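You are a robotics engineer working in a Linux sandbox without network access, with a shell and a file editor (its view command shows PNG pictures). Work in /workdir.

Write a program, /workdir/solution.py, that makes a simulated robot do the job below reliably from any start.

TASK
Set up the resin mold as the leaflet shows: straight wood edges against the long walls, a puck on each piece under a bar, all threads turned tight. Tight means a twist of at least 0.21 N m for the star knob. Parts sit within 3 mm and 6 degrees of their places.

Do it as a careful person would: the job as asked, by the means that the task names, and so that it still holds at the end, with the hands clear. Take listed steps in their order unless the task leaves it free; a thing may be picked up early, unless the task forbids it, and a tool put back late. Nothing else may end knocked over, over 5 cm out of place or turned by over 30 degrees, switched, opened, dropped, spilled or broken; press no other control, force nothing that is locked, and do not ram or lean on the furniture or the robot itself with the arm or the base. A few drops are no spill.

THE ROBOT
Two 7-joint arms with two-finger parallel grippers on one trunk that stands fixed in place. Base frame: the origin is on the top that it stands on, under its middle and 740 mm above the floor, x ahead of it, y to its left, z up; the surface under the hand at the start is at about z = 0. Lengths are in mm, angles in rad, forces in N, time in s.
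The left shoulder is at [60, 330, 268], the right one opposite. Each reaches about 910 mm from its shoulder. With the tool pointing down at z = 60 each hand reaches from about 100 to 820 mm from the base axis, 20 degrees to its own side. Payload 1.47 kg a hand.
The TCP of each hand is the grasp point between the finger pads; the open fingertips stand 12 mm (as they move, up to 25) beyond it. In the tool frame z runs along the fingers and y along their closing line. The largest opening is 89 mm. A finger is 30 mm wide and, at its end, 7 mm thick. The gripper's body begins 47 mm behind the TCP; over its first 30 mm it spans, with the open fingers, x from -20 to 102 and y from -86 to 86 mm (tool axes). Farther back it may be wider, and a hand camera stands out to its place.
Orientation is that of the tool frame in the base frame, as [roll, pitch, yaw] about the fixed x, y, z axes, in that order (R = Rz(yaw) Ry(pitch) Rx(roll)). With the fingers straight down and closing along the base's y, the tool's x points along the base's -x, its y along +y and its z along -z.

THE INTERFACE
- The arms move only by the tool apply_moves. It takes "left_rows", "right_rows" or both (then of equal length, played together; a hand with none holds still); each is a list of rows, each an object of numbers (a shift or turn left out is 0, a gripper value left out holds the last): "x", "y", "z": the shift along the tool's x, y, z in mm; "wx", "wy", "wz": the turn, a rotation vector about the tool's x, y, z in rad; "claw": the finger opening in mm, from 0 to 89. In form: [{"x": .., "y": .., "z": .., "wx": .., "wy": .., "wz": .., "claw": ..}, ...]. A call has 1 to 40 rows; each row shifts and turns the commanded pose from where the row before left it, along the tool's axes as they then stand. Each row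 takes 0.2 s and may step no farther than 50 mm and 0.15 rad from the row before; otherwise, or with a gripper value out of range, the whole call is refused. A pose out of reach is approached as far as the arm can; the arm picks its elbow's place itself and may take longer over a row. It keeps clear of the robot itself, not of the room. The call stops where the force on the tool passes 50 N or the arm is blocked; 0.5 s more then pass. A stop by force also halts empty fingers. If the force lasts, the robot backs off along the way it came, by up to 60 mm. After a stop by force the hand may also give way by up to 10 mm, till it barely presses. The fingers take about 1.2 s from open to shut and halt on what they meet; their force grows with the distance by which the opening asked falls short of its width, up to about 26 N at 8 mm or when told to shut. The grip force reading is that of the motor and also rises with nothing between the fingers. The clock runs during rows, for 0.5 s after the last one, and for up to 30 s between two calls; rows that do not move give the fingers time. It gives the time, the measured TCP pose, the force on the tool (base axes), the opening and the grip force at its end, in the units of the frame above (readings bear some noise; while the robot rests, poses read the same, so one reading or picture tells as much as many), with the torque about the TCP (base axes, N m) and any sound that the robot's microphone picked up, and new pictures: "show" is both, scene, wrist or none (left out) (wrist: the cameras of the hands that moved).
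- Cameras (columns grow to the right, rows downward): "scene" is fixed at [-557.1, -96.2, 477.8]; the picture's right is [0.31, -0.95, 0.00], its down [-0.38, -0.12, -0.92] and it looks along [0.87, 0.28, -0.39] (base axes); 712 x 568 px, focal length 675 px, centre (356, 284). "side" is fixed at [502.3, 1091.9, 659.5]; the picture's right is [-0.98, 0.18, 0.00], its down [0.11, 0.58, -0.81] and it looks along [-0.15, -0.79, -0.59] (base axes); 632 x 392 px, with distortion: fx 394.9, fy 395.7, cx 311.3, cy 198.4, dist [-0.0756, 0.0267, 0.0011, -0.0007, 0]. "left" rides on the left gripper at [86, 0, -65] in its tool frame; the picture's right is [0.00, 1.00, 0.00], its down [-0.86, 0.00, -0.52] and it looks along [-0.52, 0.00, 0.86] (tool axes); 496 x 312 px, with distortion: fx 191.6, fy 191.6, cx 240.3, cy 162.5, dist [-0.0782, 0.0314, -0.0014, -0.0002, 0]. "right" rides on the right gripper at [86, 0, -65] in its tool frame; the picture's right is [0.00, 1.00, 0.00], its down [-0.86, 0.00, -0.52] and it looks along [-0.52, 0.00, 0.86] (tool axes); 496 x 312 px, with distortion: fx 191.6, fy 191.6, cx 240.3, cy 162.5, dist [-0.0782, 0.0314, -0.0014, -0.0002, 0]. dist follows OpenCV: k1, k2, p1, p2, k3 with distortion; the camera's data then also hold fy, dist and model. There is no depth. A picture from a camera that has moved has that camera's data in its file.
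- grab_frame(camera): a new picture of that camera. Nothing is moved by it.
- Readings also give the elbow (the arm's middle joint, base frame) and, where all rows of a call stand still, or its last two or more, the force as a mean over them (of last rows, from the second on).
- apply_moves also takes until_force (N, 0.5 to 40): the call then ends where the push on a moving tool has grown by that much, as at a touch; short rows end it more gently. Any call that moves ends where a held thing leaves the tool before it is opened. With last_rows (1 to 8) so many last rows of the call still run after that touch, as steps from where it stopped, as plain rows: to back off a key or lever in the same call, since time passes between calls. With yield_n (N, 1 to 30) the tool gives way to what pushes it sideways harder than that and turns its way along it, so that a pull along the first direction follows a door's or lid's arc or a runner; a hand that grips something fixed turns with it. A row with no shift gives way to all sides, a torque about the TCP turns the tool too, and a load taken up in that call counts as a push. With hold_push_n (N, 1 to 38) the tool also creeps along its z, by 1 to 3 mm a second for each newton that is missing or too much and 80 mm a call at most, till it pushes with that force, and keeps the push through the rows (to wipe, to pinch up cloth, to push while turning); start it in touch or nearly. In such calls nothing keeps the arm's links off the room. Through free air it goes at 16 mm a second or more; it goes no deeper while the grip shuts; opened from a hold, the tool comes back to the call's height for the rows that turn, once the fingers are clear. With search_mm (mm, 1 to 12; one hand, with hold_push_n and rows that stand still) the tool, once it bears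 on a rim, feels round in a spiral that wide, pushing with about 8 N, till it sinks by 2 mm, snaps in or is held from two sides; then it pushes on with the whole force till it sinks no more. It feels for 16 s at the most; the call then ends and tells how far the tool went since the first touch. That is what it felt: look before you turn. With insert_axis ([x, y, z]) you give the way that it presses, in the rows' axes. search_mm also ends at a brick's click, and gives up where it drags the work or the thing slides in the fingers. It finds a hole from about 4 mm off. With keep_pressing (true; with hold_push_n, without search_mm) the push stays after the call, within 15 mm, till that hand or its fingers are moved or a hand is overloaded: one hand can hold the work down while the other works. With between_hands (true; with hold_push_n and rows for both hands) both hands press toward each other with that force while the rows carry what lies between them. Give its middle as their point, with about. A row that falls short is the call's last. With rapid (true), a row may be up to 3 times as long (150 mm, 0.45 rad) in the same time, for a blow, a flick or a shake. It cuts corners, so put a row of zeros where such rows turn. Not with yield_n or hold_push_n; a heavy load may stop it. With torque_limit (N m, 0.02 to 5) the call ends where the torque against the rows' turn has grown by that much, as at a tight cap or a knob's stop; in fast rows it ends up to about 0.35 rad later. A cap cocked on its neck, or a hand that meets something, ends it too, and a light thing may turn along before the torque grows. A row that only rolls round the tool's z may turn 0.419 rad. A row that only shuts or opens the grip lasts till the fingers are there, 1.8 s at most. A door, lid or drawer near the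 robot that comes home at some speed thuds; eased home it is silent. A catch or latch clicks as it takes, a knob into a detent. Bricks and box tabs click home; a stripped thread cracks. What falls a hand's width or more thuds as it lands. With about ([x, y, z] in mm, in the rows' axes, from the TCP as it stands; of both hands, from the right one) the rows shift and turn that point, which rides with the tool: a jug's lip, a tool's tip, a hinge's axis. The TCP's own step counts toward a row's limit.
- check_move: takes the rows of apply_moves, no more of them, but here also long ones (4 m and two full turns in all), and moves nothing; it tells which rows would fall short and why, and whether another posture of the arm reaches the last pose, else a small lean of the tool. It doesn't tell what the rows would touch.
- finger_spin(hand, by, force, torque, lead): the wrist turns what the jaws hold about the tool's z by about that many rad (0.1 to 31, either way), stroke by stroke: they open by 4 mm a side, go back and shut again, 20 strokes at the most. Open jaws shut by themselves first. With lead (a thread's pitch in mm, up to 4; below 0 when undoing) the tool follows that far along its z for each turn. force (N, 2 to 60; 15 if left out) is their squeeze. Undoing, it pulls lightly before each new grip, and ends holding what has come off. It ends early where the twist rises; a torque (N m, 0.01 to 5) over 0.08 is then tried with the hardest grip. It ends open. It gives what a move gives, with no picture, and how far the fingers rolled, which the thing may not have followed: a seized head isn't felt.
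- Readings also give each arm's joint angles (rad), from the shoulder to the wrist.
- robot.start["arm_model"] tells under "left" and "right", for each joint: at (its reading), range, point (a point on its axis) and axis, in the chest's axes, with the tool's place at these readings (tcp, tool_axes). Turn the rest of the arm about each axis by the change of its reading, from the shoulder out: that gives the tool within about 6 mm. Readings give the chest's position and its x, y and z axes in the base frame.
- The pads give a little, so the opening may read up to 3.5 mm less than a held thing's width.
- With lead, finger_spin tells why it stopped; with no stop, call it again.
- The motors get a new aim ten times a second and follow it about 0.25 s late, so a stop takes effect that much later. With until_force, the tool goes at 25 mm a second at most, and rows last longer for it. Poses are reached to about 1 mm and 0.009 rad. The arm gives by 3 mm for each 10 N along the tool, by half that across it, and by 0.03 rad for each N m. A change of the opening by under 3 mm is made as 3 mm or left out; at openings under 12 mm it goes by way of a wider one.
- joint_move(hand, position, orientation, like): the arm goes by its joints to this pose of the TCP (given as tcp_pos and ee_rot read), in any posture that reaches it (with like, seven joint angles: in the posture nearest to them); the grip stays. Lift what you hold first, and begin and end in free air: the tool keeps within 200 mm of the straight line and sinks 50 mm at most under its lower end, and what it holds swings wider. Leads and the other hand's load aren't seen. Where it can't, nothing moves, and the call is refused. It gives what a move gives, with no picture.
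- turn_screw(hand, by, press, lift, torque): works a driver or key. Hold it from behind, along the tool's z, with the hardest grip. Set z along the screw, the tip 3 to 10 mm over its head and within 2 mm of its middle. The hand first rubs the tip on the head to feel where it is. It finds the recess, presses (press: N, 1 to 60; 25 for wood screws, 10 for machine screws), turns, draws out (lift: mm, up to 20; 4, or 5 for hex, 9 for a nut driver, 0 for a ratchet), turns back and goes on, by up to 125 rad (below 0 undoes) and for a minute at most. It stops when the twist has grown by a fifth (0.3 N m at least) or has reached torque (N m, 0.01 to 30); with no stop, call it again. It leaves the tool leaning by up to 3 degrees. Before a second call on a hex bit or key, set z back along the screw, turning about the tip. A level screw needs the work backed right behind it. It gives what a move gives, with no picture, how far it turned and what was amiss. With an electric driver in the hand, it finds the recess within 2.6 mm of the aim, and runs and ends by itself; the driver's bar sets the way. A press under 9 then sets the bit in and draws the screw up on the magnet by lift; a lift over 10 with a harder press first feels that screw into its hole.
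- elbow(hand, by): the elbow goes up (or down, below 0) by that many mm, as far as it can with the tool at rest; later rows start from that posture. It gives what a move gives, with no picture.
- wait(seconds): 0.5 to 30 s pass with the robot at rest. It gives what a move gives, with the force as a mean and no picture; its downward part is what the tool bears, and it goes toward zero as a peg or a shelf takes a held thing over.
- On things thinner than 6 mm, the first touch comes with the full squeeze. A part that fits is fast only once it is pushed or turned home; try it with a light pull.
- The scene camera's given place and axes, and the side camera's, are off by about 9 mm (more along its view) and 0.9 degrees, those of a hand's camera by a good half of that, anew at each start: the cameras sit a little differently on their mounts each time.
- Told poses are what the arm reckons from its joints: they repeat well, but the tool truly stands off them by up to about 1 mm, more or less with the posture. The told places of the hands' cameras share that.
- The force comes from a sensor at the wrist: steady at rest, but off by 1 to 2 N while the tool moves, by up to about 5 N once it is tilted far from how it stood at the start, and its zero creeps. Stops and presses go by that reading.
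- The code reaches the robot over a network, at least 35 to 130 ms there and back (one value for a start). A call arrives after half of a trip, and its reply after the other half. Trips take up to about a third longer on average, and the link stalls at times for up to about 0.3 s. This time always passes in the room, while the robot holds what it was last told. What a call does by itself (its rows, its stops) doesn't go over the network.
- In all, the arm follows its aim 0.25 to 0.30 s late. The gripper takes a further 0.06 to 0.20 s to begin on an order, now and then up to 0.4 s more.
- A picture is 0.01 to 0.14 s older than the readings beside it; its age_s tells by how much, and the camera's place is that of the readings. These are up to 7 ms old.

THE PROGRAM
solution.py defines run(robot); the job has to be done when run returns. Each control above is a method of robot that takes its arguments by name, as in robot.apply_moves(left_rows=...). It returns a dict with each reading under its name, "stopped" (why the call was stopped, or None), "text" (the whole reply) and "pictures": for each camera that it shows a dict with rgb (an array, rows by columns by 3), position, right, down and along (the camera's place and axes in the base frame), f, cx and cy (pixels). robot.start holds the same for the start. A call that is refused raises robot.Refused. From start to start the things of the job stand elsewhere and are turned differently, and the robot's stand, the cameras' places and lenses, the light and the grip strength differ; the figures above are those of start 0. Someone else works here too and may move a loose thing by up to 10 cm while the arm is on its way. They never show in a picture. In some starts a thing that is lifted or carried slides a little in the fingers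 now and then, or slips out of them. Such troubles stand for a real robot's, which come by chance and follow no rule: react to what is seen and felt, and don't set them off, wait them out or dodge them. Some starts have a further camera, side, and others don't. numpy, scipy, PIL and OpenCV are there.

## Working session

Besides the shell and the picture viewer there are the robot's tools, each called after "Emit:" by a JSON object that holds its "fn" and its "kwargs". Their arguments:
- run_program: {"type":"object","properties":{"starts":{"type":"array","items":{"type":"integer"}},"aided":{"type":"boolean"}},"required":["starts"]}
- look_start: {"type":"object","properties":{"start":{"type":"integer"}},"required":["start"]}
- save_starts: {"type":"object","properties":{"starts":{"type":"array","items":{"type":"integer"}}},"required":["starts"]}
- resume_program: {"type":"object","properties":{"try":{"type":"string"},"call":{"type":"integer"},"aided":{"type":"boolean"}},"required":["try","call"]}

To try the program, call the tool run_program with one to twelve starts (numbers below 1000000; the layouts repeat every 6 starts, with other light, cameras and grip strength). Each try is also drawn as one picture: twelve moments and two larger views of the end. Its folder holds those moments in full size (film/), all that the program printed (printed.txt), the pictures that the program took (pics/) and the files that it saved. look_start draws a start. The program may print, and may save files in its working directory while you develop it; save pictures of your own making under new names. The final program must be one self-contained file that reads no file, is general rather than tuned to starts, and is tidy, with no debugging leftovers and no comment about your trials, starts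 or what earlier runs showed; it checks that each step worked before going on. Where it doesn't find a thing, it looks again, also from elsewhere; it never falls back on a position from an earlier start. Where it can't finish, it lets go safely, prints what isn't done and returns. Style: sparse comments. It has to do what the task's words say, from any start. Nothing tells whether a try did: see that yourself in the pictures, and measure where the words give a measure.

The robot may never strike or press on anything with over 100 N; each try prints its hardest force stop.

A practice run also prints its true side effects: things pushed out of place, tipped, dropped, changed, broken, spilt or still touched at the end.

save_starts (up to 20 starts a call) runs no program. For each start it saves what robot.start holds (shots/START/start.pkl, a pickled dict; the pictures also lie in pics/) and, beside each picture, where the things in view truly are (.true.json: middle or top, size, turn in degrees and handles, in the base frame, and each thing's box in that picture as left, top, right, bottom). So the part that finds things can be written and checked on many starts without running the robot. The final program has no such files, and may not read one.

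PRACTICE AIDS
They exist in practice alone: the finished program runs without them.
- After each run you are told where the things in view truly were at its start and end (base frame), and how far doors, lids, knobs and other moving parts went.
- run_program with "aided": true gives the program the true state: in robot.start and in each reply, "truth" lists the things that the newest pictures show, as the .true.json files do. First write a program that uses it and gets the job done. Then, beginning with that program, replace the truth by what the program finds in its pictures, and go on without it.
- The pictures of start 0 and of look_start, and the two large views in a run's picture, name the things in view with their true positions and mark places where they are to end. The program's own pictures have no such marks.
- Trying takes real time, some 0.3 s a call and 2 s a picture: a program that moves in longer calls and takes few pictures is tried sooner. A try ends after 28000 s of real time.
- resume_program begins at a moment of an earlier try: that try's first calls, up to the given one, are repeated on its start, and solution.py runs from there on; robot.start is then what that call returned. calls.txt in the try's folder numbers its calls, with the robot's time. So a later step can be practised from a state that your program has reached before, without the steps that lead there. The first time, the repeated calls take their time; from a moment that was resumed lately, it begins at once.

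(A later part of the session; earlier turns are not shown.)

```bash
cd /workdir && cat src/m1_geo.py
```

```text
"""Sets up the resin mold: walls, wood, pucks, bars and star knobs. Lengths in mm."""
import itertools
from contextlib import contextmanager
from functools import reduce

import cv2
import numpy as np
from scipy import ndimage
from scipy.sparse.csgraph import dijkstra
from scipy.spatial.transform import Rotation as Rot


class Trouble(Exception):
    """A step did not work out and may be tried again."""


def log(*a):
    pass


# ---------------------------------------------------------------- geometry

X, Y, Z = np.eye(3)


def norm(v):
    return np.sqrt(np.einsum("...i,...i", v, v))


def unit(v):
    return v / np.maximum(norm(v), 1e-9)[..., None]


def rz(a):
    c, s, o = np.cos(a), np.sin(a), np.zeros_like(a, float)
    return np.stack([c, -s, o, s, c, o, o, o, o + 1], -1).reshape(np.shape(a) + (3, 3))


def ry(a):
    c, s, o = np.cos(a), np.sin(a), np.zeros_like(a, float)
    return np.stack([c, o, s, o, o + 1, o, -s, o, c], -1).reshape(np.shape(a) + (3, 3))


def frame(R, p=(0, 0, 0)):
    T = np.eye(4)
    T[:3, :3], T[:3, 3] = R, p
    return T


def at(x=0.0, y=0.0, z=0.0, yaw=0.0):
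    return frame(rz(yaw), (x, y, z))


def raised(T, by):
    return at(z=by) @ T


def twist(v):
    return frame(Rot.from_rotvec(v[3:]).as_matrix(), v[:3])


def inv(T):
    return frame(T[:3, :3].T, -T[:3, :3].T @ T[:3, 3])


def apply(T, P):
    return P @ T[:3, :3].T + T[:3, 3]


def between(A, B):
    D = inv(A) @ B
    return np.r_[D[:3, 3], Rot.from_matrix(D[:3, :3]).as_rotvec()]


def yaw_of(T):
    return np.arctan2(T[1, 0], T[0, 0])


def upright(T):
    return T[2, 2] > 0.7


def lifted(P, z):
    return np.concatenate([P, np.full(P.shape[:-1] + (1,), float(z))], -1)


def beyond(*excess):
    """Signed distance from a solid, given how far points lie outside it in each direction."""
    return np.sqrt(sum(np.maximum(d, 0) ** 2 for d in excess)) + np.minimum(reduce(np.maximum, excess), 0)


def box_distance(P, half, height):
    return beyond(abs(P[..., 0]) - half[0], abs(P[..., 1]) - half[1], abs(P[..., 2] - height / 2) - height / 2)


def post_distance(P, x, y, radius, top):
    return beyond(np.sqrt((P[..., 0] - x) ** 2 + (P[..., 1] - y) ** 2) - radius, P[..., 2] - top)


def ball_gaps(C, r, D, s):
    """Clearance of each ball (C, r) from the balls (D, s), for many postures."""
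    square = norm(C)[:, None] ** 2 + norm(D)[..., None] ** 2 - 2 * D @ C.swapaxes(1, 2)
    return (np.sqrt(abs(square)) - s[:, None]).min(1) - r


def grid(low, high, cell):
    return np.stack(np.meshgrid(*[np.arange(a, b, cell) for a, b in zip(low, high)], indexing="ij"), -1)


def rectangle(length, width):
    return np.array([[-1, -1], [1, -1], [1, 1], [-1, 1]]) * [length / 2, width / 2]


def circle(radius, count=24):
    a = np.linspace(0, 2 * np.pi, count, endpoint=False)
    return radius * np.c_[np.cos(a), np.sin(a)]


def rim(polygon, step):
    """Points along a counterclockwise polygon and their outward normals."""
    points, normals = [], []
    for a, b in zip(polygon, np.roll(polygon, -1, 0)):
        count = max(1, int(norm(b - a) / step))
        for t in (np.arange(count) + 1) / (count + 1):
            points.append(a + t * (b - a))
            normals.append(unit(b - a)[::-1] * [1, -1])
    return np.array(points), np.array(normals)


def subdivided(points, step):
    runs = [np.linspace(a, b, 1 + int(norm(b - a) / step), endpoint=False) for a, b in zip(points, points[1:])]
    return np.vstack([*runs, points[-1]])


def surface(outline, sections):
    """Points all over a solid, and their outward normals scaled by the area that each stands for.

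    Each section scales the outline in x and y and lifts it to a height.
    """
    size = np.r_[abs(outline).max(0), 1]
    step = np.clip(size[0] / 20, 2.5, 5)
    ring = lifted(subdivided(np.r_[outline, outline[:1]], step), 1)
    mesh = subdivided(np.array(sections) * size, 0.8 * step)[:, None] / size * ring
    a, b, c, d = mesh[:-1, :-1], mesh[:-1, 1:], mesh[1:, 1:], mesh[1:, :-1]
    points, facets = (a + b + c + d).reshape(-1, 3) / 4, np.cross(c - a, d - b).reshape(-1, 3) / 2
    order = np.random.default_rng(0).permutation(np.nonzero(norm(facets) > 0.01)[0])
    return points[order], facets[order]


# ---------------------------------------------------------------- the kit

class Kind:
    def __init__(self, name, colour, outline, height, ways, holes=(), bore=3.6, foot=0, bevel=0.0):
        self.name, self.colour, self.outline, self.height, self.bevel = name, colour, outline, height, bevel
        self.ways = ways  # orientations that look alike; 0 for round parts
        self.foot = foot  # height at which the outline begins
        self.half = abs(outline).max(0)
        self.points, self.normals = rim(outline, 2 if self.half[1] < 30 else 3)
        self.bores = np.array([p + (x, 0) for x in holes for p in circle(bore, 16)]).reshape(-1, 2)
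        self.bore_normals = np.tile(-circle(1, 16), (len(holes), 1))
        cells = grid(0.8 - self.half, self.half, 1.5 if self.half[1] < 30 else 10).reshape(-1, 2)
        depth, turned = (np.array([cv2.pointPolygonTest(np.float32(outline), p, True) for p in (s * cells).tolist()])
                         for s in (1, -1))
        self.inside = cells[depth > 2]
        self.notches = cells[(depth < -1) & (turned > 1.5)]
        self.centre = height / 2 * Z
        hub = [(0.55, 0, 0), (0.55, 0.55, 0), (0.55, 0.55, foot)] if foot else [(1, 0, 0)]
        self.skin, self.facets = surface(outline, hub + [(1, 1, foot), (1, 1, height), (1, 0, height)])
        self.reversible = not foot and np.allclose(*[np.sort(s * outline[:, 0] + 1e3 * outline[:, 1]) for s in (1, -1)])

    def turns(self, flips=False):
        """The turns that leave the part looking the same; on request also those that turn it over."""
        count = self.ways or 12
        turns = [at(yaw=2 * np.pi * i / count) for i in range(count)]
        return turns + [T @ frame(ry(np.pi), 2 * self.centre) for T in turns if flips and self.reversible]

    def rest(self, up):
        """The pose in which the part rests over the origin with that side up."""
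        ahead = Z if up[0] else X
        R = np.array([ahead, np.cross(up, ahead), up])
        return frame(R, -R @ self.centre - ((self.skin - self.centre) @ up).min() * Z)

    def distance(self, P):
        if self.ways:
            return box_distance(P, self.half, self.height)
        return beyond(norm(P[..., :2]) - self.half[0], abs(P[..., 2] - self.height / 2) - self.height / 2)


def grooved_wall():
    notches = [[(x + 6.5, 10), (x + 6.5, 5), (x - 6.5, 5), (x - 6.5, 10)] for x in (112, 0, -112)]
    return np.array([(-128, -10), (128, -10), (128, 10), *sum(notches, []), (-128, 10)], float)


def live_edge(widths):
    x = np.r_[-49, np.arange(-45, 46, 5), 49]
    y = np.r_[widths[0], widths, widths[-1]] - 20.5
    return np.array([(-49, -20.5), (49, -20.5), *zip(x[::-1], y[::-1])])


BASE = Kind("base", "white", rectangle(280, 180), 14.5, 2)
LONG = Kind("long wall", "blue", grooved_wall(), 40, 1, (-56, 56))
CROSS = Kind("cross wall", "blue", rectangle(124, 12), 40, 2)
WALNUT = Kind("walnut piece", "brown", live_edge(
    [31.4, 30.4, 30.3, 31, 31.8, 32.2, 32.3, 32.7, 34, 36.6, 39.2, 40.4, 40.5, 39.9, 39.2, 39, 39, 38.1, 36.5]), 24, 1)
MAPLE = Kind("maple piece", "tan", live_edge(
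    [32.8, 34, 36, 38.5, 40.4, 40.8, 40.5, 39.6, 39.2, 39.2, 38.8, 37.4, 35.5, 33, 31.4, 30.6, 31.2, 31.8, 32.4]), 24, 1)
PUCK = Kind("puck", "red", circle(12.5), 16, 0, bevel=0.45)
BAR = Kind("clamp bar", "white", rectangle(168, 24), 10, 2, (-68, 68))
KNOB = Kind("star knob", "black", circle(14.6), 20, 0, (0,), bore=3.0, foot=8)
WOOD = (WALNUT, MAPLE)

STUDS = [(x, y) for x in (-56, 56) for y in (-68, 68)]
STUD_TOP = 79

# The leaflet's steps: each kind and its places on the base, whose +y points to the leaflet.
STEPS = [
    (LONG, [at(0, 68, 15, np.pi), at(0, -68, 15)]),
    (CROSS, [at(x, 0, 15, np.pi / 2) for x in (0, -112, 112)]),
    (WALNUT, [at(x, -37.5, 15) for x in (-56, 56)]),
    (MAPLE, [at(x, 37.5, 15, np.pi) for x in (-56, 56)]),
    (PUCK, [at(x, y, 39) for x in (-56, 56) for y in (-40, 40)]),
    (BAR, [at(x, 0, 55, np.pi / 2) for x in (-56, 56)]),
    (KNOB, [at(x, y, 65) for x, y in STUDS]),
]
```

```bash
cd /workdir && cat src/m3_vision.py
```

```text
# ---------------------------------------------------------------- pictures

class View:
    """A hand camera's picture, with its colours judged against the green table."""

    def __init__(self, picture, arm):
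        axes = np.array([picture["right"], picture["down"], picture["along"]]).T
        self.told = frame(Rot.from_matrix(axes).as_matrix(), picture["position"])
        self.tool = self.told @ inv(CAMERA)
        self.hand, self.mount = arm.name, arm.mount
        self.lens = [picture[k] for k in ("f", "cx", "cy")] + list(picture["dist"][:4])
        self.rgb = np.float32(picture["rgb"])
        self.clear = self.past_fingers(arm.opening)
        smooth = cv2.GaussianBlur(self.rgb, (0, 0), 0.6) + 6
        r, g, b = np.moveaxis(smooth, -1, 0)
        table = (g > 1.05 * r) & (g > 1.08 * b) & (g > 60) & (r > 0.65 * g) & (b > 0.62 * g)
        if table.mean() > 0.04:
            arm.green = np.median(smooth[table], 0)
        self.colours = colour_masks(np.log(smooth / arm.green))

    @property
    def pose(self):
        return self.told @ twist(self.mount)

    def project(self, P, pose=None):
        P = apply(inv(self.pose if pose is None else pose), P)
        f, cx, cy, k1, k2, p1, p2 = self.lens
        x, y = (np.clip(P[..., i] / np.maximum(P[..., 2], 1e-3), -5, 5) for i in (0, 1))
        r2 = x * x + y * y
        g = 1 + k1 * r2 + k2 * r2 * r2
        return np.stack([f * (x * g + 2 * p1 * x * y + p2 * (r2 + 2 * x * x)) + cx,
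                         f * (y * g + 2 * p2 * x * y + p1 * (r2 + 2 * y * y)) + cy], -1)

    def past_fingers(self, opening):
        mask = np.ones(self.rgb.shape[:2], np.uint8)
        tip, y = reach_of_tips(opening), opening / 2
        for side in (1, -1):
            corners = [(x, side * (y + dy), tip + dz) for x in (-17, 17)
                       for dy, dz in ((-2, 2), (9, 2), (-2, -45), (32, -60))]
            u = self.project(np.array(corners), CAMERA @ twist(self.mount))
            cv2.fillConvexPoly(mask, cv2.convexHull(np.int32(u.round())), 0)
        mask[:2] = mask[-2:] = mask[:, :2] = mask[:, -2:] = 0
        return mask

    def closeness(self, xy):
        """How well table places are seen: 1 from 300 mm right above."""
        eye = self.pose[:3, 3]
        return (300 * eye[2] / (norm(xy - eye[:2]) ** 2 + eye[2] ** 2)) ** 3

    def sees(self, P):
        return sample(self.clear, self.project(P), cv2.INTER_NEAREST) > 0

    def shows(self, colour, u):
        return sample(self.colours[colour] * self.clear, u, cv2.INTER_NEAREST)


def sample(image, u, how=cv2.INTER_LINEAR):
    flat = np.float32(u).reshape(-1, 2)
    padded = np.pad(flat, ((0, -len(flat) % 512 + 512), (0, 0))).reshape(-1, 512, 2)
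    values = cv2.remap(image, padded, None, how).reshape(-1, *image.shape[2:])
    return values[:len(flat)].reshape(u.shape[:-1] + image.shape[2:])


def colour_masks(logs):
    red, light, blue = logs[..., 0] - logs[..., 1], logs[..., 1], logs[..., 2] - logs[..., 1]
    wood = (red > 0.16) & (red < 0.68) & (red - blue > 0.15)
    grey = (red > 0.09) & (red < 0.33) & (blue > 0.04) & (blue < 0.28)
    masks = {
        "green": (red > -0.17) & (red < 0.09) & (abs(blue) < 0.11) & (light > -0.7),
        "blue": (red < -0.1) & (blue > 0.24),
        "red": red > 0.68,
        "tan": wood & (light - 3 * blue > -0.2),
        "brown": wood & (light - 3 * blue < 0.15),
        "white": grey & (light > -0.25),
        "shade": (red < 0) & (light < -0.42),
        "black": (grey & (light < -0.12)) | ((light < -0.95) & (abs(red - 0.1) < 0.22) & (abs(blue) < 0.25)),
    }
    masks["solid"] = ~masks["green"]
    return {name: np.uint8(mask) for name, mask in masks.items()}


# ---------------------------------------------------------------- fitting outlines

EDGES = ("top", "outline", "all")


def model_edges(kind, eye, edges, corners):
    """Points on the edges that show from the eye: places, outward normals, directions, and which lie inside the outline.

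    edges is "outline", "top" for the upper part of that, or "all" to add the creases within it.
    """
    facing = ((eye[:2] - kind.points) * kind.normals).sum(1) > 0
    points, low, high = kind.points - kind.bevel * kind.normals, kind.foot + kind.bevel, kind.height - kind.bevel
    near, far, cap = (high, low, kind.height) if eye[2] > low else (low, high, 0)
    groups = [(points[~facing], kind.normals[~facing], near, False), (kind.bores, kind.bore_normals, cap, True),
              (points[facing], kind.normals[facing], far, False), (points[facing], kind.normals[facing], near, True)]
    groups = [groups[2], groups[3][:3] + (False,)] if low < eye[2] < high else groups[:2 + EDGES.index(edges)]
    groups = [(lifted(p, z), lifted(n, 0), np.cross(lifted(n, 0), Z), np.full(len(p), inner)) for p, n, z, inner in groups]
    normals = unit(np.roll(kind.outline, -1, 0) - kind.outline)[:, ::-1] * [1, -1]
    facing = ((eye[:2] - kind.outline) * normals).sum(1) > 0
    ends = facing != np.roll(facing, 1)
    outward = lifted(unit(normals + np.roll(normals, 1, 0))[ends], 0)
    for z in np.arange(low + 2, high - 1, 2) if corners else ():
        groups.append((lifted(kind.outline[ends], z), outward, 0 * outward + Z, ~ends[ends]))
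    return map(np.concatenate, zip(*groups))


def edge_matches(view, kind, T, reach, edges):
    """Model points of the kind at pose T, the edges found near them, and the edges' normals."""
    P, N, along, inner = model_edges(kind, apply(inv(T), view.pose[:3, 3]), edges, not upright(T))
    u = view.project(apply(T, P))
    n = unit(view.project(apply(T, P + 0.1 * along)) - u)[:, ::-1] * [1, -1]
    n *= np.sign(((view.project(apply(T, P + 0.1 * N)) - u) * n).sum(1))[:, None]
    s = np.arange(-reach - 3, reach + 3.1, 0.5)
    line = u[:, None] + s[:, None] * n[:, None]
    profile = sample(view.rgb, line)
    step = norm(profile[:, 4:] - profile[:, :-4])
    own = view.shows(kind.colour, line)
    outside = view.shows("green", line) if kind is BASE else sample(view.clear, line, cv2.INTER_NEAREST) > own
    valid = own[:, :-10] & (outside[:, 10:] | inner[:, None])
    score = step[:, 3:-3] * valid * np.exp(-0.5 * (s[5:-5] / reach) ** 2)
    peak = score.argmax(1)[:, None] + np.arange(7)
    strength = np.take_along_axis(step, peak, 1)
    weight = np.maximum(strength - 0.4 * strength.max(1, keepdims=True), 1e-6)
    offset = (weight * s[peak + 2]).sum(1) / weight.sum(1)
    good = (score.max(1) > 10) & (abs(strength.argmax(1) - 3) <= 1)
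    return P[good], (u + offset[:, None] * n)[good], n[good]


def robust_fit(model, count, kinds, sigma, reaches, edges="outline"):
    """Fits x, with a prior about zero, so that the outlines lie on the pictures' edges.

    model(x) lists (view, camera pose, part pose). Returns x, its spread and the count of matching points.
    """
    x, sigma = np.zeros(count), np.asarray(sigma, float)
    for reach in reaches:
        matches = []
        for kind, (view, camera, T) in zip(kinds, model(x)):
            matches.append(edge_matches(view, kind, view.pose @ inv(camera) @ T, reach, edges))

        def misfit(y):
            return np.concatenate([((view.project(apply(T, P), camera) - u) * n).sum(1)
                                   for (view, camera, T), (P, u, n) in zip(model(y), matches)])

        # Blur moves all edges of an outline in or out alike; that is fitted too.
        r0 = misfit(x)
        blur = 0.3 * np.repeat(np.eye(len(matches)), [len(m[0]) for m in matches], 0)
        J = np.c_[np.stack([(misfit(x + 1e-3 * d) - r0) * 1e3 for d in np.diag(sigma)], 1), blur]
        dx, prior = np.zeros((2, J.shape[1]))
        prior[:count] = x / np.maximum(sigma, 1e-9)
        for scale in np.geomspace(reach, max(0.4, reach / 5), 6):
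            w = 1 / (1 + ((r0 + J @ dx) / scale) ** 2) ** 2
            H = (J.T * w) @ J + np.eye(len(dx))
            dx = -np.linalg.solve(H, (J.T * w) @ r0 + prior)
        x = x + dx[:count] * sigma
    return x, np.sqrt(np.diag(np.linalg.inv(H)))[:count] * sigma, int((abs(r0 + J @ dx) < 0.8).sum())


def fit_pose(views, kind, T, sigma, reaches, edges="outline", axes=None):
    """Refines the pose T; sigma says how far it may shift and turn along its own axes, or along those given.

    Returns the pose and the count of matching points.
    """
    axes = T if axes is None else axes
    local, slack = inv(axes) @ T, np.full(3 * len(views), 0.5 * (len(views) > 1))

    def model(y):
        shifts = y[6:].reshape(-1, 3) if slack.any() else np.zeros((1, 3))
        return [(v, at(*shift) @ v.pose, axes @ twist(y[:6]) @ local) for v, shift in zip(views, shifts)]

    sigma = np.r_[sigma, slack[slack > 0]]
    x, _, count = robust_fit(model, len(sigma), [kind] * len(views), sigma, reaches, edges)
    return axes @ twist(x[:6]) @ local, count


def slide_pose(views, kind, T, reaches):
    """Refines where on the table a part lies."""
    axes = at(*apply(T, kind.centre), yaw_of(T))
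    turn = 0.04 * bool(kind.ways or not upright(T))
    return fit_pose(views, kind, T, [3, 3, 0, 0, 0, turn], reaches, axes=axes)


def calibrate(views, base, arms):
    """Finds how each camera sits on its hand, and the base's pose, from the base's outline."""
    first = {arm.name: 3 + 6 * i for i, arm in enumerate(arms)}
    old = np.concatenate([np.zeros(3)] + [arm.mount for arm in arms])

    def model(y):
        T = base @ at(y[0], y[1], 0, y[2])
        return [(v, v.told @ twist((old + y)[first[v.hand]:][:6]), T) for v in views]

    sigma = [10, 10, 0.05] + [6, 6, 10, 0.012, 0.012, 0.012] * len(arms)
    x, spread, count = robust_fit(model, len(sigma), [BASE] * len(views), sigma, (12, 8, 4, 2, 2), "top")
    for arm in arms:
        arm.mount[:] = (old + x)[first[arm.name]:][:6]
    return base @ at(x[0], x[1], 0, x[2]), spread, count


# ---------------------------------------------------------------- finding parts

WORTH = np.array([1, -1, -0.2])  # of the three votes on a ballot


def evidence(views, colour, cells, heights):
    """From -1 where the table shows through, to 1 where something of that colour fills the heights."""
    pro, contra = np.zeros((2,) + cells.shape[:-1])
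    for view in views:
        weight = view.closeness(cells)
        near = weight > 0.01
        u = np.stack([view.project(lifted(cells[near], z)) for z in heights])
        empty = view.shows("green", u).max(0) | view.shows("shade", u[-1])
        pro[near] += weight[near] * (view.shows(colour, u).min(0) > empty)
        contra[near] += weight[near] * empty
    return (pro - contra) / (pro + contra + 0.01)


def stencil(polygon, yaw, cell, border):
    half = int((norm(polygon).max() + border) / cell) + 3
    image = np.zeros((8 * half + 4,) * 2, np.uint8)
    cv2.fillPoly(image, [np.int32(((polygon @ rz(yaw)[:2, :2].T)[:, ::-1] / cell + half) * 4 + 2)], 1)
    outside = cv2.distanceTransform(1 - image, cv2.DIST_L2, 3) * cell / 4
    inner, ring = (cv2.resize(np.float32(m), (2 * half + 1,) * 2, interpolation=cv2.INTER_AREA)
                   for m in (image, (outside > cell / 2) & (outside < border)))
    return inner / inner.sum() - ring / ring.sum()


def best_matches(field, stencils):
    """The best score at each cell over the stencils' turns, and that turn."""
    best, turn = np.full(field.shape, -9, np.float32), np.zeros(field.shape)
    for yaw, kernel in stencils:
        score = cv2.filter2D(np.float32(field), -1, kernel, borderType=cv2.BORDER_CONSTANT)
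        turn[score > best] = yaw
        best = np.maximum(best, score)
    return best, turn


def detect(views, kind, region, taken, colour=None):
    """Lists (score, pose) of likely parts of the kind in a region of the table, the best first.

    taken(points) tells which places are filled by known things.
    """
    cell, colour = 5 if kind is BASE else 2, colour or kind.colour
    heights = np.linspace(kind.foot + 2, kind.height - 1, 3)
    coarse = grid(*region, 5)
    likely = (evidence(views, colour, coarse, heights[2:]) > 0) & ~taken(lifted(coarse, 1))
    span = 2 * np.pi / kind.ways if kind.ways else 1e-3
    stencils = [(a, stencil(kind.outline, a, cell, 3.5 * cell)) for a in np.arange(0, span, 1.6 * cell / kind.half[0])]
    found = []
    for box in ndimage.find_objects(ndimage.label(ndimage.binary_dilation(likely, iterations=4))[0]):
        if likely[box].sum() * 25 < 0.8 * kind.half.prod():
            continue
        cells = grid(coarse[box][0, 0], coarse[box][-1, -1], cell)
        field = np.where(taken(lifted(cells, 1)), -0.5, evidence(views, colour, cells, heights))
        best, turn = best_matches(field, stencils)
        while best.max() > 0.6:
            i = np.unravel_index(best.argmax(), best.shape)
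            found.append((float(best[i]), at(*cells[i], 0, turn[i])))
            best[kind.distance(apply(inv(found[-1][1]), lifted(cells, 1))) < kind.half[1]] = -9
    return sorted(found, key=lambda f: -f[0])


def shares(view, kind, T):
    """The share of a part that is in view, and how much of that shows its colour."""
    P = apply(T, lifted(kind.inside, kind.height if upright(T) else (kind.foot + kind.height) / 2))
    seen = view.sees(P)
    return seen.mean(), view.shows(kind.colour, view.project(P)).sum() / max(seen.sum(), 1)


def right_way_round(views, kind, T):
    """T or its half turn, whichever has the notches where the pictures show them."""
    if kind.ways != 1 or not upright(T):
        return T
    vote = 0
    for view in views:
        top, gone, kept = (apply(T, lifted(P, kind.height)) for P in (kind.inside, kind.notches, -kind.notches))
        both = view.sees(gone) & view.sees(kept)
        if both.any() and view.sees(top).any():
            colour = np.median(sample(view.rgb, view.project(top[view.sees(top)])), 0)
            odd = [norm(sample(view.rgb, view.project(P[both])) - colour).clip(0, 60).sum() for P in (gone, kept)]
            vote += view.closeness(T[:2, 3]) * (odd[0] - odd[1])
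    return T if vote >= 0 else T @ at(yaw=np.pi)


def ballot(view, colour, known, spot):
    """Votes per pixel: the colour, bare table, anything else; none where a known (colour, points) thing shows."""
    unexplained = view.clear.copy()
    for shade, P in known:
        P = P[apply(inv(view.pose), P)[:, 2] > 20]
        if len(P):
            hull = np.int32(cv2.convexHull(np.float32(view.project(P))).round())
            mask = cv2.polylines(cv2.fillConvexPoly(0 * unexplained, hull, 1), [hull], True, 1, 4)
            unexplained[mask & view.colours[shade] > 0] = 0
    own, bare = view.colours[colour], view.colours["green"]
    votes = np.dstack([own, bare, 1 - (own | bare)]) * unexplained[..., None]
    return view, cv2.GaussianBlur(np.float32(votes), (0, 0), 1.3), min(norm(view.pose[:3, 3] - lifted(spot, 0)), 300) ** 2


def tally(ballots, kind, R, C, count=None):
    """The votes within the outline of a part that is turned by each R, with its middle at each C."""
    P = (kind.skin[:count] - kind.centre) @ R.swapaxes(1, 2) + C[:, None]
    N = kind.facets[:count] @ R.swapaxes(1, 2)
    totals = []
    for view, votes, weight in ballots:
        ray = view.pose[:3, 3] - P
        area = weight * np.maximum(np.einsum("...i,...i", ray, N), 0) / norm(ray) ** 3
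        totals.append((area[:, None] @ sample(votes, view.project(P)))[:, 0])
    return np.array(totals)


def climb(ballots, kind, R, C, reach, level):
    """Random search for the pose that gets most votes, from the given ones on. A level part only slides and yaws."""
    rng, origin = np.random.default_rng(0), C.mean(0)
    size = np.r_[kind.half, kind.height / 2]
    lever = np.sqrt(size @ size - size ** 2)
    for step in np.geomspace(reach, 0.3 if reach < 5 else 1.5, 10 if level else 16):
        C[:, 2] = np.maximum(C[:, 2], -(R[:, 2] @ (kind.skin - kind.centre).T).min(1))
        gain = tally(ballots, kind, R, C, 300 if step > 3 else 1200).sum(0) @ WORTH
        best = np.argsort(-gain * (1 - norm(C - origin) / 4000))[:6]
        pick, moves = np.resize(best, 48), rng.normal(size=(2, 48, 3)) * step * (np.arange(48) > 5)[:, None]
        if level:
            R, C = rz(moves[1, :, 2] / lever.max()) @ R[pick], C[pick] + moves[0] * (1 - Z)
        else:
            R, C = R[pick] @ Rot.from_rotvec(moves[1] / lever).as_matrix(), C[pick] + moves[0]
    return gain[best[0]], frame(R[0], C[0] - R[0] @ kind.centre)


def search(ballots, kind, places, level):
    """The votes and pose of the best fit with its middle near one of the places."""
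    rng, fits = np.random.default_rng(0), []
    for up in (Z, X, Y) if kind.ways else (Z, X):
        rest = kind.rest(up)
        R, C = rz(rng.uniform(0, 2 * np.pi, 400)) @ rest[:3, :3], rng.choice(places, 400)
        if level:
            C[:, 2] = apply(rest, kind.centre)[2]
        T = climb(ballots, kind, R, C, 12, level)[1]
        for signs in [(1, 1, 1), (1, -1, -1), (-1, -1, 1), (-1, 1, -1)][:1 if kind.reversible else 4]:
            fits.append(climb(ballots, kind, T[None, :3, :3] * signs, apply(T, kind.centre)[None], 3, level))
    log("rests", level, np.array([f[0] for f in fits]).round(), np.array([f[1][2, 2] for f in fits]))
    return max(fits, key=lambda f: f[0] * (1 + upright(f[1]) * (0.003 if kind.ways else 0.03)))


def any_pose(ballots, kind, places):
    """The likeliest pose of a part that may lie on any side, or lean on something."""
    views = [b[0] for b in ballots]
    (flat_votes, flat), (votes, T) = (search(ballots, kind, places, level) for level in (True, False))
    flat = slide_pose(views, kind, flat, (3, 2, 2))[0]
    T = fit_pose(views, kind, T, [3, 3, 3, 0.1, 0.05, 0.05], (3, 2, 2, 2), axes=T @ at(*kind.centre))[0]
    differs = kind.ways and kind.distance(apply(inv(flat) @ T, kind.skin)).max() > 4.5
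    log("free", votes / flat_votes, kind.distance(apply(inv(flat) @ T, kind.skin)).max())
    T = T if votes > flat_votes * (1.03 if differs else 1.12) else flat
    return max((T @ turn for turn in kind.turns(True)), key=lambda S: round(S[2, 2], 3) + 1e-4 * S[2, 0])


def find_leaflet(views, base):
    """The pose of the leaflet's lower edge, with +y toward its back."""
    cells = grid(base[:2, 3] - 560, base[:2, 3] + 560, 5)
    field = evidence(views, "white", cells, [6])
    field[BASE.distance(apply(inv(base), lifted(cells, 1))) < 8] = -1
    local = lifted(grid((-260, -260), (261, 261), 5), 0)

    def kernel(yaw):
        x, y, _ = np.moveaxis(local @ rz(yaw), -1, 0)
        sheet, front = (abs(x) < 212) & (y > 0) & (y < 16), (abs(x) < 212) & (y < 0) & (y > -16)
        flanks = (abs(abs(x) - 228) < 14) & (abs(y - 4) < 12)
        return yaw, np.float32(sheet / sheet.sum() - 0.7 * front / front.sum() - 0.3 * flanks / flanks.sum())

    yaws = yaw_of(base) + np.add.outer([0, np.pi], np.arange(-0.5, 0.5, 0.02)).ravel()
    best, turn = best_matches(field, map(kernel, yaws))
    away = ((cells - base[:2, 3]) * np.stack([-np.sin(turn), np.cos(turn)], -1)).sum(-1)
    best[(away < 70) | (away > 350)] = -9
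    i = np.unravel_index(best.argmax(), best.shape)
    return at(*cells[i], 0, turn[i]) if best[i] > 1.1 else None
```

```bash
cd /workdir && cat src/m2_kin.py src/m4_world.py
```

```text
# ---------------------------------------------------------------- the robot's shape

UPPER = np.array([52.5, 0, 293.0])
FORE = np.array([-77.5, 0, 342.5])
HAND = np.array([-76.0, 0, 246.8])
FLIP = np.diag([-1.0, -1.0, 1.0])
DOWN = np.diag([1.0, -1.0, -1.0])
CAMERA = frame(ry(-0.543) @ rz(np.pi / 2), (85.7, 0, -65.2))
OPEN = 89.0

# Capsules of the left arm: link, both ends, radius.
LINKS = [
    (0, (0, 0, -110), (0, 20, 0), 46), (1, (0, -72, 0), (0, -72, 95), 46), (1, (0, -36, 105), (0, 0, 115), 46),
    (1, (0, 0, 150), (0, 0, 220), 45), (2, (-30, -8, -40), (0, -20, 0), 45), (3, (0, 55, 0), (-77.5, 35, 70), 44),
    (3, (-77.5, 0, 100), (-77.5, 0, 170), 42), (4, (0, 20, -140), (0, 40, -110), 36),
    (4, (0, 40, -75), (0, 40, 0), 35), (5, (0, -25, 0), (-76, 0, 0), 43), (5, (-76, 0, 35), (-76, 0, 100), 41)]


def reach_of_tips(opening):
    return np.sqrt(54.7 ** 2 - (opening / 2 - 9.5) ** 2) - 30


def hand_balls(opening):
    """The gripper as balls (x, y, z, radius) in the tool frame."""
    tip, y = reach_of_tips(opening), opening / 2
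    side = [(x, y + 3.5, tip - z, 3.5) for x in np.linspace(-12, 12, 5) for z in (3, 9, 16, 24, 33, 42)]
    side += [(x, y + r, tip - z, r) for x in (-3, 3) for z, r in ((17, 6), (24, 6), (32, 6), (43, 7.5), (58, 13))]
    side += [(x, 37 + 0.81 * y, tip - z, 12) for x in (-6, 6) for z in (68, 80)]
    side += [(0, 45, -88, 18), (0, 24, -68, 24), (0, 16, -100, 33), (0, 12, -130, 35)]
    side += [(-46, 9, z, 17) for z in (-91, -109)]
    middle = [(0, 0, -68, 24), (91, 0, -81, 25), (60, 0, -105, 10)]
    return np.vstack([side, np.array(side) * [1, -1, 1, 1], middle])


class Chain:
    def __init__(self, start, hand):
        model = start["arm_model"][hand]
        self.shoulder = np.add(model["point"][0], start["chest position"])
        self.range = np.array(model["range"])
        up = np.sign(model["axis"][0][2])
        self.sign = np.array([up, 1, up, 1, up, 1, up])
        balls = [(link, p * [1, -up, 1], r) for link, a, b, r in LINKS
                 for p in np.linspace(a, b, 2 + int(norm(np.subtract(a, b)) / 45))]
        self.link, self.centre, self.radius = map(np.array, zip(*balls))

    def frames(self, q):
        q = np.asarray(q) * self.sign
        R, axes = np.eye(3), []
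        for j in range(7):
            R = R @ (ry if j % 2 else rz)(q[..., j])
            axes.append(R)
        elbow = self.shoulder + axes[2] @ UPPER
        wrist = elbow + axes[3] @ FORE
        return axes, elbow, wrist, wrist + axes[5] @ HAND, R @ FLIP

    def pose(self, q):
        p, R = self.frames(q)[3:]
        return frame(R, p)

    def balls(self, Q, hand):
        """Centres and radii of the balls of the arm and of the given hand, for many postures."""
        axes, elbow, wrist, p, R = self.frames(Q)
        origins = [0 * elbow + self.shoulder, elbow, wrist]
        parts = [origins[k // 2][:, None] + self.centre[self.link == k] @ axes[k].swapaxes(1, 2) for k in range(6)]
        parts.append(p[:, None] + hand[:, :3] @ R.swapaxes(1, 2))
        return np.concatenate(parts, 1), np.r_[self.radius, hand[:, 3]]

    def postures(self, T, count=120):
        """The postures that reach a tool pose, sampled over the last joint."""
        q7 = np.linspace(-2.85, 2.85, count)
        R6 = T[:3, :3] @ FLIP @ rz(-q7)
        reach = T[:3, 3] - R6 @ HAND - self.shoulder
        l1, l2 = norm(UPPER), norm(FORE)
        bend = (norm(reach) ** 2 - l1 ** 2 - l2 ** 2) / (2 * l1 * l2)
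        keep = abs(bend) < 0.985
        q7, R6, u = q7[keep], R6[keep], unit(reach[keep])
        q4 = np.arccos(bend[keep]) + np.arctan2(UPPER[0], UPPER[2]) - np.arctan2(FORE[0], FORE[2])
        w = unit(UPPER + ry(q4) @ FORE)
        fore = ry(q4)[..., 2]
        along = (fore * w).sum(-1)
        across = fore - along[:, None] * w
        lean = (R6[..., 1] * u).sum(-1)
        e1 = R6[..., 1] - lean[:, None] * u
        cos = -along * lean / np.maximum(norm(across) * norm(e1), 1e-9)
        e1, across = unit(e1), unit(across)
        found = []
        for side in (1, -1):
            n = cos[:, None] * e1 + side * np.sqrt(np.clip(1 - cos ** 2, 0, 1))[:, None] * np.cross(u, e1)
            R3 = np.stack([u, n, np.cross(u, n)], -1) @ np.stack([w, across, np.cross(w, across)], -2)
            M = (R3 @ ry(q4)).swapaxes(1, 2) @ R6
            q5, q6 = np.arctan2(-M[:, 0, 1], M[:, 1, 1]), np.arctan2(-M[:, 2, 0], M[:, 2, 2])
            for s in (1, -1):
                q1 = np.arctan2(s * R3[:, 1, 2], s * R3[:, 0, 2])
                q2 = s * np.arccos(np.clip(R3[:, 2, 2], -1, 1))
                q3 = np.arctan2(s * R3[:, 2, 1], -s * R3[:, 2, 0])
                found.append((np.stack([q1, q2, q3, q4, q5, q6, q7], -1) * self.sign)[abs(cos) <= 1])
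        Q = np.concatenate(found)
        return Q[(self.slack(Q) > 0.2) & (abs(Q[:, 2]) < 1.9) & (abs(Q[:, 4]) < 1.9)]

    def folded(self, radius, z):
        """The plain posture with the tool straight down, so far ahead of the shoulder and so high."""
        wrist = np.array([radius + HAND[0], z + HAND[2] - self.shoulder[2]])
        l1, l2 = norm(UPPER), norm(FORE)
        bend = np.arccos((wrist @ wrist - l1 ** 2 - l2 ** 2) / (2 * l1 * l2))
        q2 = np.arctan2(*wrist) - np.arctan2(l2 * np.sin(bend), l1 + l2 * np.cos(bend)) - np.arctan2(*UPPER[::2])
        q4 = bend + np.arctan2(*UPPER[::2]) - np.arctan2(*FORE[::2])
        return np.array([0, q2, 0, q4, 0, np.pi - q2 - q4, 0])

    def slack(self, q):
        return np.minimum(q - self.range[:, 0], self.range[:, 1] - q).min(-1)

    def jacobian(self, q):
        axes, elbow, wrist, p, R = self.frames(q)
        pivots = [self.shoulder] * 3 + [elbow, wrist, wrist, p]
        columns = []
        for j in range(7):
            axis = axes[j][..., 1 if j % 2 else 2] * self.sign[j]
            columns.append(np.concatenate([np.cross(axis, p - pivots[j]) / 300, axis], -1))
        return np.stack(columns, -1), p, R

    def follow(self, q, T):
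        """The posture that a short straight move to T leads to."""
        for _ in range(3):
            J, p, R = self.jacobian(q)
            turn = Rot.from_matrix(T[:3, :3] @ R.swapaxes(-1, -2)).as_rotvec()
            error = np.concatenate([(T[:3, 3] - p) / 300, turn], -1)
            Jt = J.swapaxes(-1, -2)
            q = q + (Jt @ np.linalg.solve(J @ Jt + 1e-4 * np.eye(6), error[..., None]))[..., 0]
        return q


# ---------------------------------------------------------------- obstacles

class Part:
    def __init__(self, kind, pose, sure=True):
        self.kind, self.pose, self.sure = kind, pose, sure
        self.slot = None  # its place on the mold, once it was let go there
        self.done = False
        self.misfits = 0


def headroom(P, room):
    """Distance to the room's wall and the shelf on it, for points that far from the wall."""
    return np.minimum(room, 0.86 * (570 + 0.6 * room - P[..., 2]))


class World:
    """What is known to be in the way. Until the leaflet is found, only the air over seen table is free."""
    LOW, HIGH, CELL = np.array([-500.0, -1100.0, 0.0]), np.array([1200.0, 1100.0, 330.0]), 10.0

    def __init__(self, shoulders):
        self.shoulders = shoulders
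        self.parts, self.fixtures = [], []
        self.base = self.leaflet = self.wall = self.clutter = None
        self.cells = grid(self.LOW[:2], self.HIGH[:2], self.CELL)
        self.bare = np.zeros(self.cells.shape[:2], bool)
        self.inset = np.zeros(self.cells.shape[:2])

    def map_table(self, views):
        """Marks where the table was seen bare, and how far each cell lies inside its outline."""
        self.bare = np.any([v.shows("green", v.project(lifted(self.cells, 0))) for v in views], 0)
        wide = ndimage.binary_opening(self.bare, np.ones((4, 4)))
        labels, count = ndimage.label(ndimage.binary_dilation(wide, iterations=3))
        sizes = np.bincount(labels.ravel())
        seen = wide & (sizes[labels] > 0.2 * sizes[1:].max(initial=1))
        feet = [s[:2] + circle(64) for s in self.shoulders]
        if self.leaflet is None:
            feet += [view.tool[:2, 3] + circle(130) for view in views[:2]]
        hull = cv2.convexHull(np.float32(np.vstack([self.cells[seen], *feet])))[:, 0]
        sides = np.roll(hull, -1, 0) - hull
        normals = unit(sides)[:, ::-1] * [1, -1]
        self.inset = ((hull * normals).sum(1) - self.cells @ normals.T).min(-1)
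        if self.leaflet is not None:
            back = normals[np.argmax(norm(sides) * (normals @ self.leaflet[:2, 1] > 0.85))]
            self.wall = np.r_[back, (hull @ back).max()]

    def map_clutter(self, views):
        """Whatever stands on the table unexplained is an obstacle as high as it hides the table."""
        ground = lifted(self.cells, 1)
        known = np.min([self.stand_distance(ground), self.leaflet_distance(ground) - 8, self.kit_distance(ground)], 0)
        i, j = np.nonzero(~self.bare & (self.inset > 0) & (known > 14))
        heights = np.arange(0, self.HIGH[2], self.CELL)
        P = np.stack([lifted(self.cells[i, j], z + 5) for z in heights], 1)
        # Nothing tall can stand where the shoulders swing.
        tallest = np.min([1.6 * norm(P[..., :2] - s[:2]) for s in self.shoulders], 0).clip(max=260)
        hidden = ~np.any([v.shows("green", v.project(P)) for v in views], 0) & (heights < tallest)
        filled = np.zeros(self.bare.shape + heights.shape, bool)
        filled[i, j] = np.cumprod(hidden, 1)
        self.clutter = ndimage.distance_transform_edt(~filled, self.CELL) - 9

    def map_fixtures(self):
        """Lists the points on each thing that is no part of the kit."""
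        P = grid(self.LOW, self.HIGH, self.CELL)
        filled = np.min([self.stand_distance(P), self.leaflet_distance(P), self.clutter + 6], 0) < 5
        labels, count = ndimage.label(filled)
        labels[ndimage.binary_erosion(filled)] = 0
        self.fixtures = [("solid", P[labels == i + 1]) for i in range(count)]

    def move_base(self, pose):
        for part in self.parts:
            if part.slot is not None:
                part.pose = pose @ twist(between(self.base, part.pose))
        self.base = pose

    def stand_distance(self, P):
        d = [post_distance(P, -5, 0, 18, 1000), post_distance(P, 0, 0, 47, 105),
             box_distance(P - [-20, 0, 78], (92, 29), 29)]
        for x, y, _ in self.shoulders:
            d += [post_distance(P, x, y, 47, 200), post_distance(P, x, y, 64, 12),
                  box_distance(P - [x - 60, y, 0], (40, 28), 60)]
        return np.min(d, 0)

    def body_distance(self, P):
        """Distance to the zones about the stand that the robot keeps its hands out of."""
        d = [post_distance(P, -5, 0, 19, 1000), post_distance(P, 0, 0, 56, 65)]
        for x, y, _ in self.shoulders:
            d += [post_distance(P, x, y, 66, 330), post_distance(P, x + 19, y, 0, 85) - 66]
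        return np.min(d, 0)

    def leaflet_distance(self, P):
        P = apply(inv(self.leaflet), P)
        face = P[..., 2] * np.cos(1.08) - P[..., 1] * np.sin(1.08)
        return np.maximum(box_distance(P - [0, 130, 0], (216, 132), 275), face - 3) - P[..., 2].clip(0, 150) / 15

    def kit_distance(self, P, skip=()):
        local = apply(inv(self.base), P)
        return np.min([BASE.distance(local), post_distance(abs(local), *STUDS[-1], 3, STUD_TOP)]
                      + [p.kind.distance(apply(inv(p.pose), P)) for p in self.parts if p not in skip], 0)

    def taken(self, P):
        near = np.min([self.stand_distance(P), self.leaflet_distance(P), self.kit_distance(P)], 0)
        return (near < 1.5) | (self.lookup(self.inset, P, 0) <= 0)

    def ballots(self, views, part, spot):
        known = [(p.kind.colour, apply(p.pose, p.kind.skin)) for p in (Part(BASE, self.base), *self.parts)
                 if p.sure and p is not part]
        return [ballot(view, part.kind.colour, known + self.fixtures, spot) for view in views]

    def traces(self, ballots, spot):
        """Free places about a spot that have the votes of the ballots, the lowest first."""
        cells = grid(spot - 200, spot + 200, 7).reshape(-1, 2)
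        P = np.concatenate([lifted(cells, z) for z in (6, 16, 30, 46, 62, 72)])
        votes = np.array([sample(votes, view.project(P)) for view, votes, _ in ballots])
        P = P[(votes.sum(0) @ (1, -3, -0.7) > 0.5) & (self.lookup(self.inset, P, 0) > 0)]
        doubtful = [p for p in self.parts if not p.sure]
        return P[np.min([self.stand_distance(P), self.leaflet_distance(P), self.kit_distance(P, doubtful)], 0) > 0]

    def lookup(self, field, P, outside):
        index = ((P - self.LOW) / self.CELL).reshape(-1, 3).T[:field.ndim]
        return ndimage.map_coordinates(field, index, order=1, cval=outside).reshape(P.shape[:-1])

    def distance(self, P, skip=()):
        """Distance of points to all that stands on or behind the table."""
        if self.clutter is None:
            own = np.max([190 - norm(P[..., :2] - s[:2]) for s in self.shoulders], 0)
            air = np.minimum(P[..., 2] - 280, headroom(P, self.lookup(self.inset, P, 0)))
            return np.minimum(self.stand_distance(P), np.maximum(air, 2 * own))
        d = np.min([self.stand_distance(P), headroom(P, self.wall[2] - P[..., :2] @ self.wall[:2]),
                    self.leaflet_distance(P), self.lookup(self.clutter, P, 999)], 0)
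        low = P[..., 2] < 180 + 2 * max([0] + [p.pose[2, 3] for p in self.parts if not upright(p.pose)])
        d[low] = np.minimum(d[low], self.kit_distance(P[low], skip))
        return d
```

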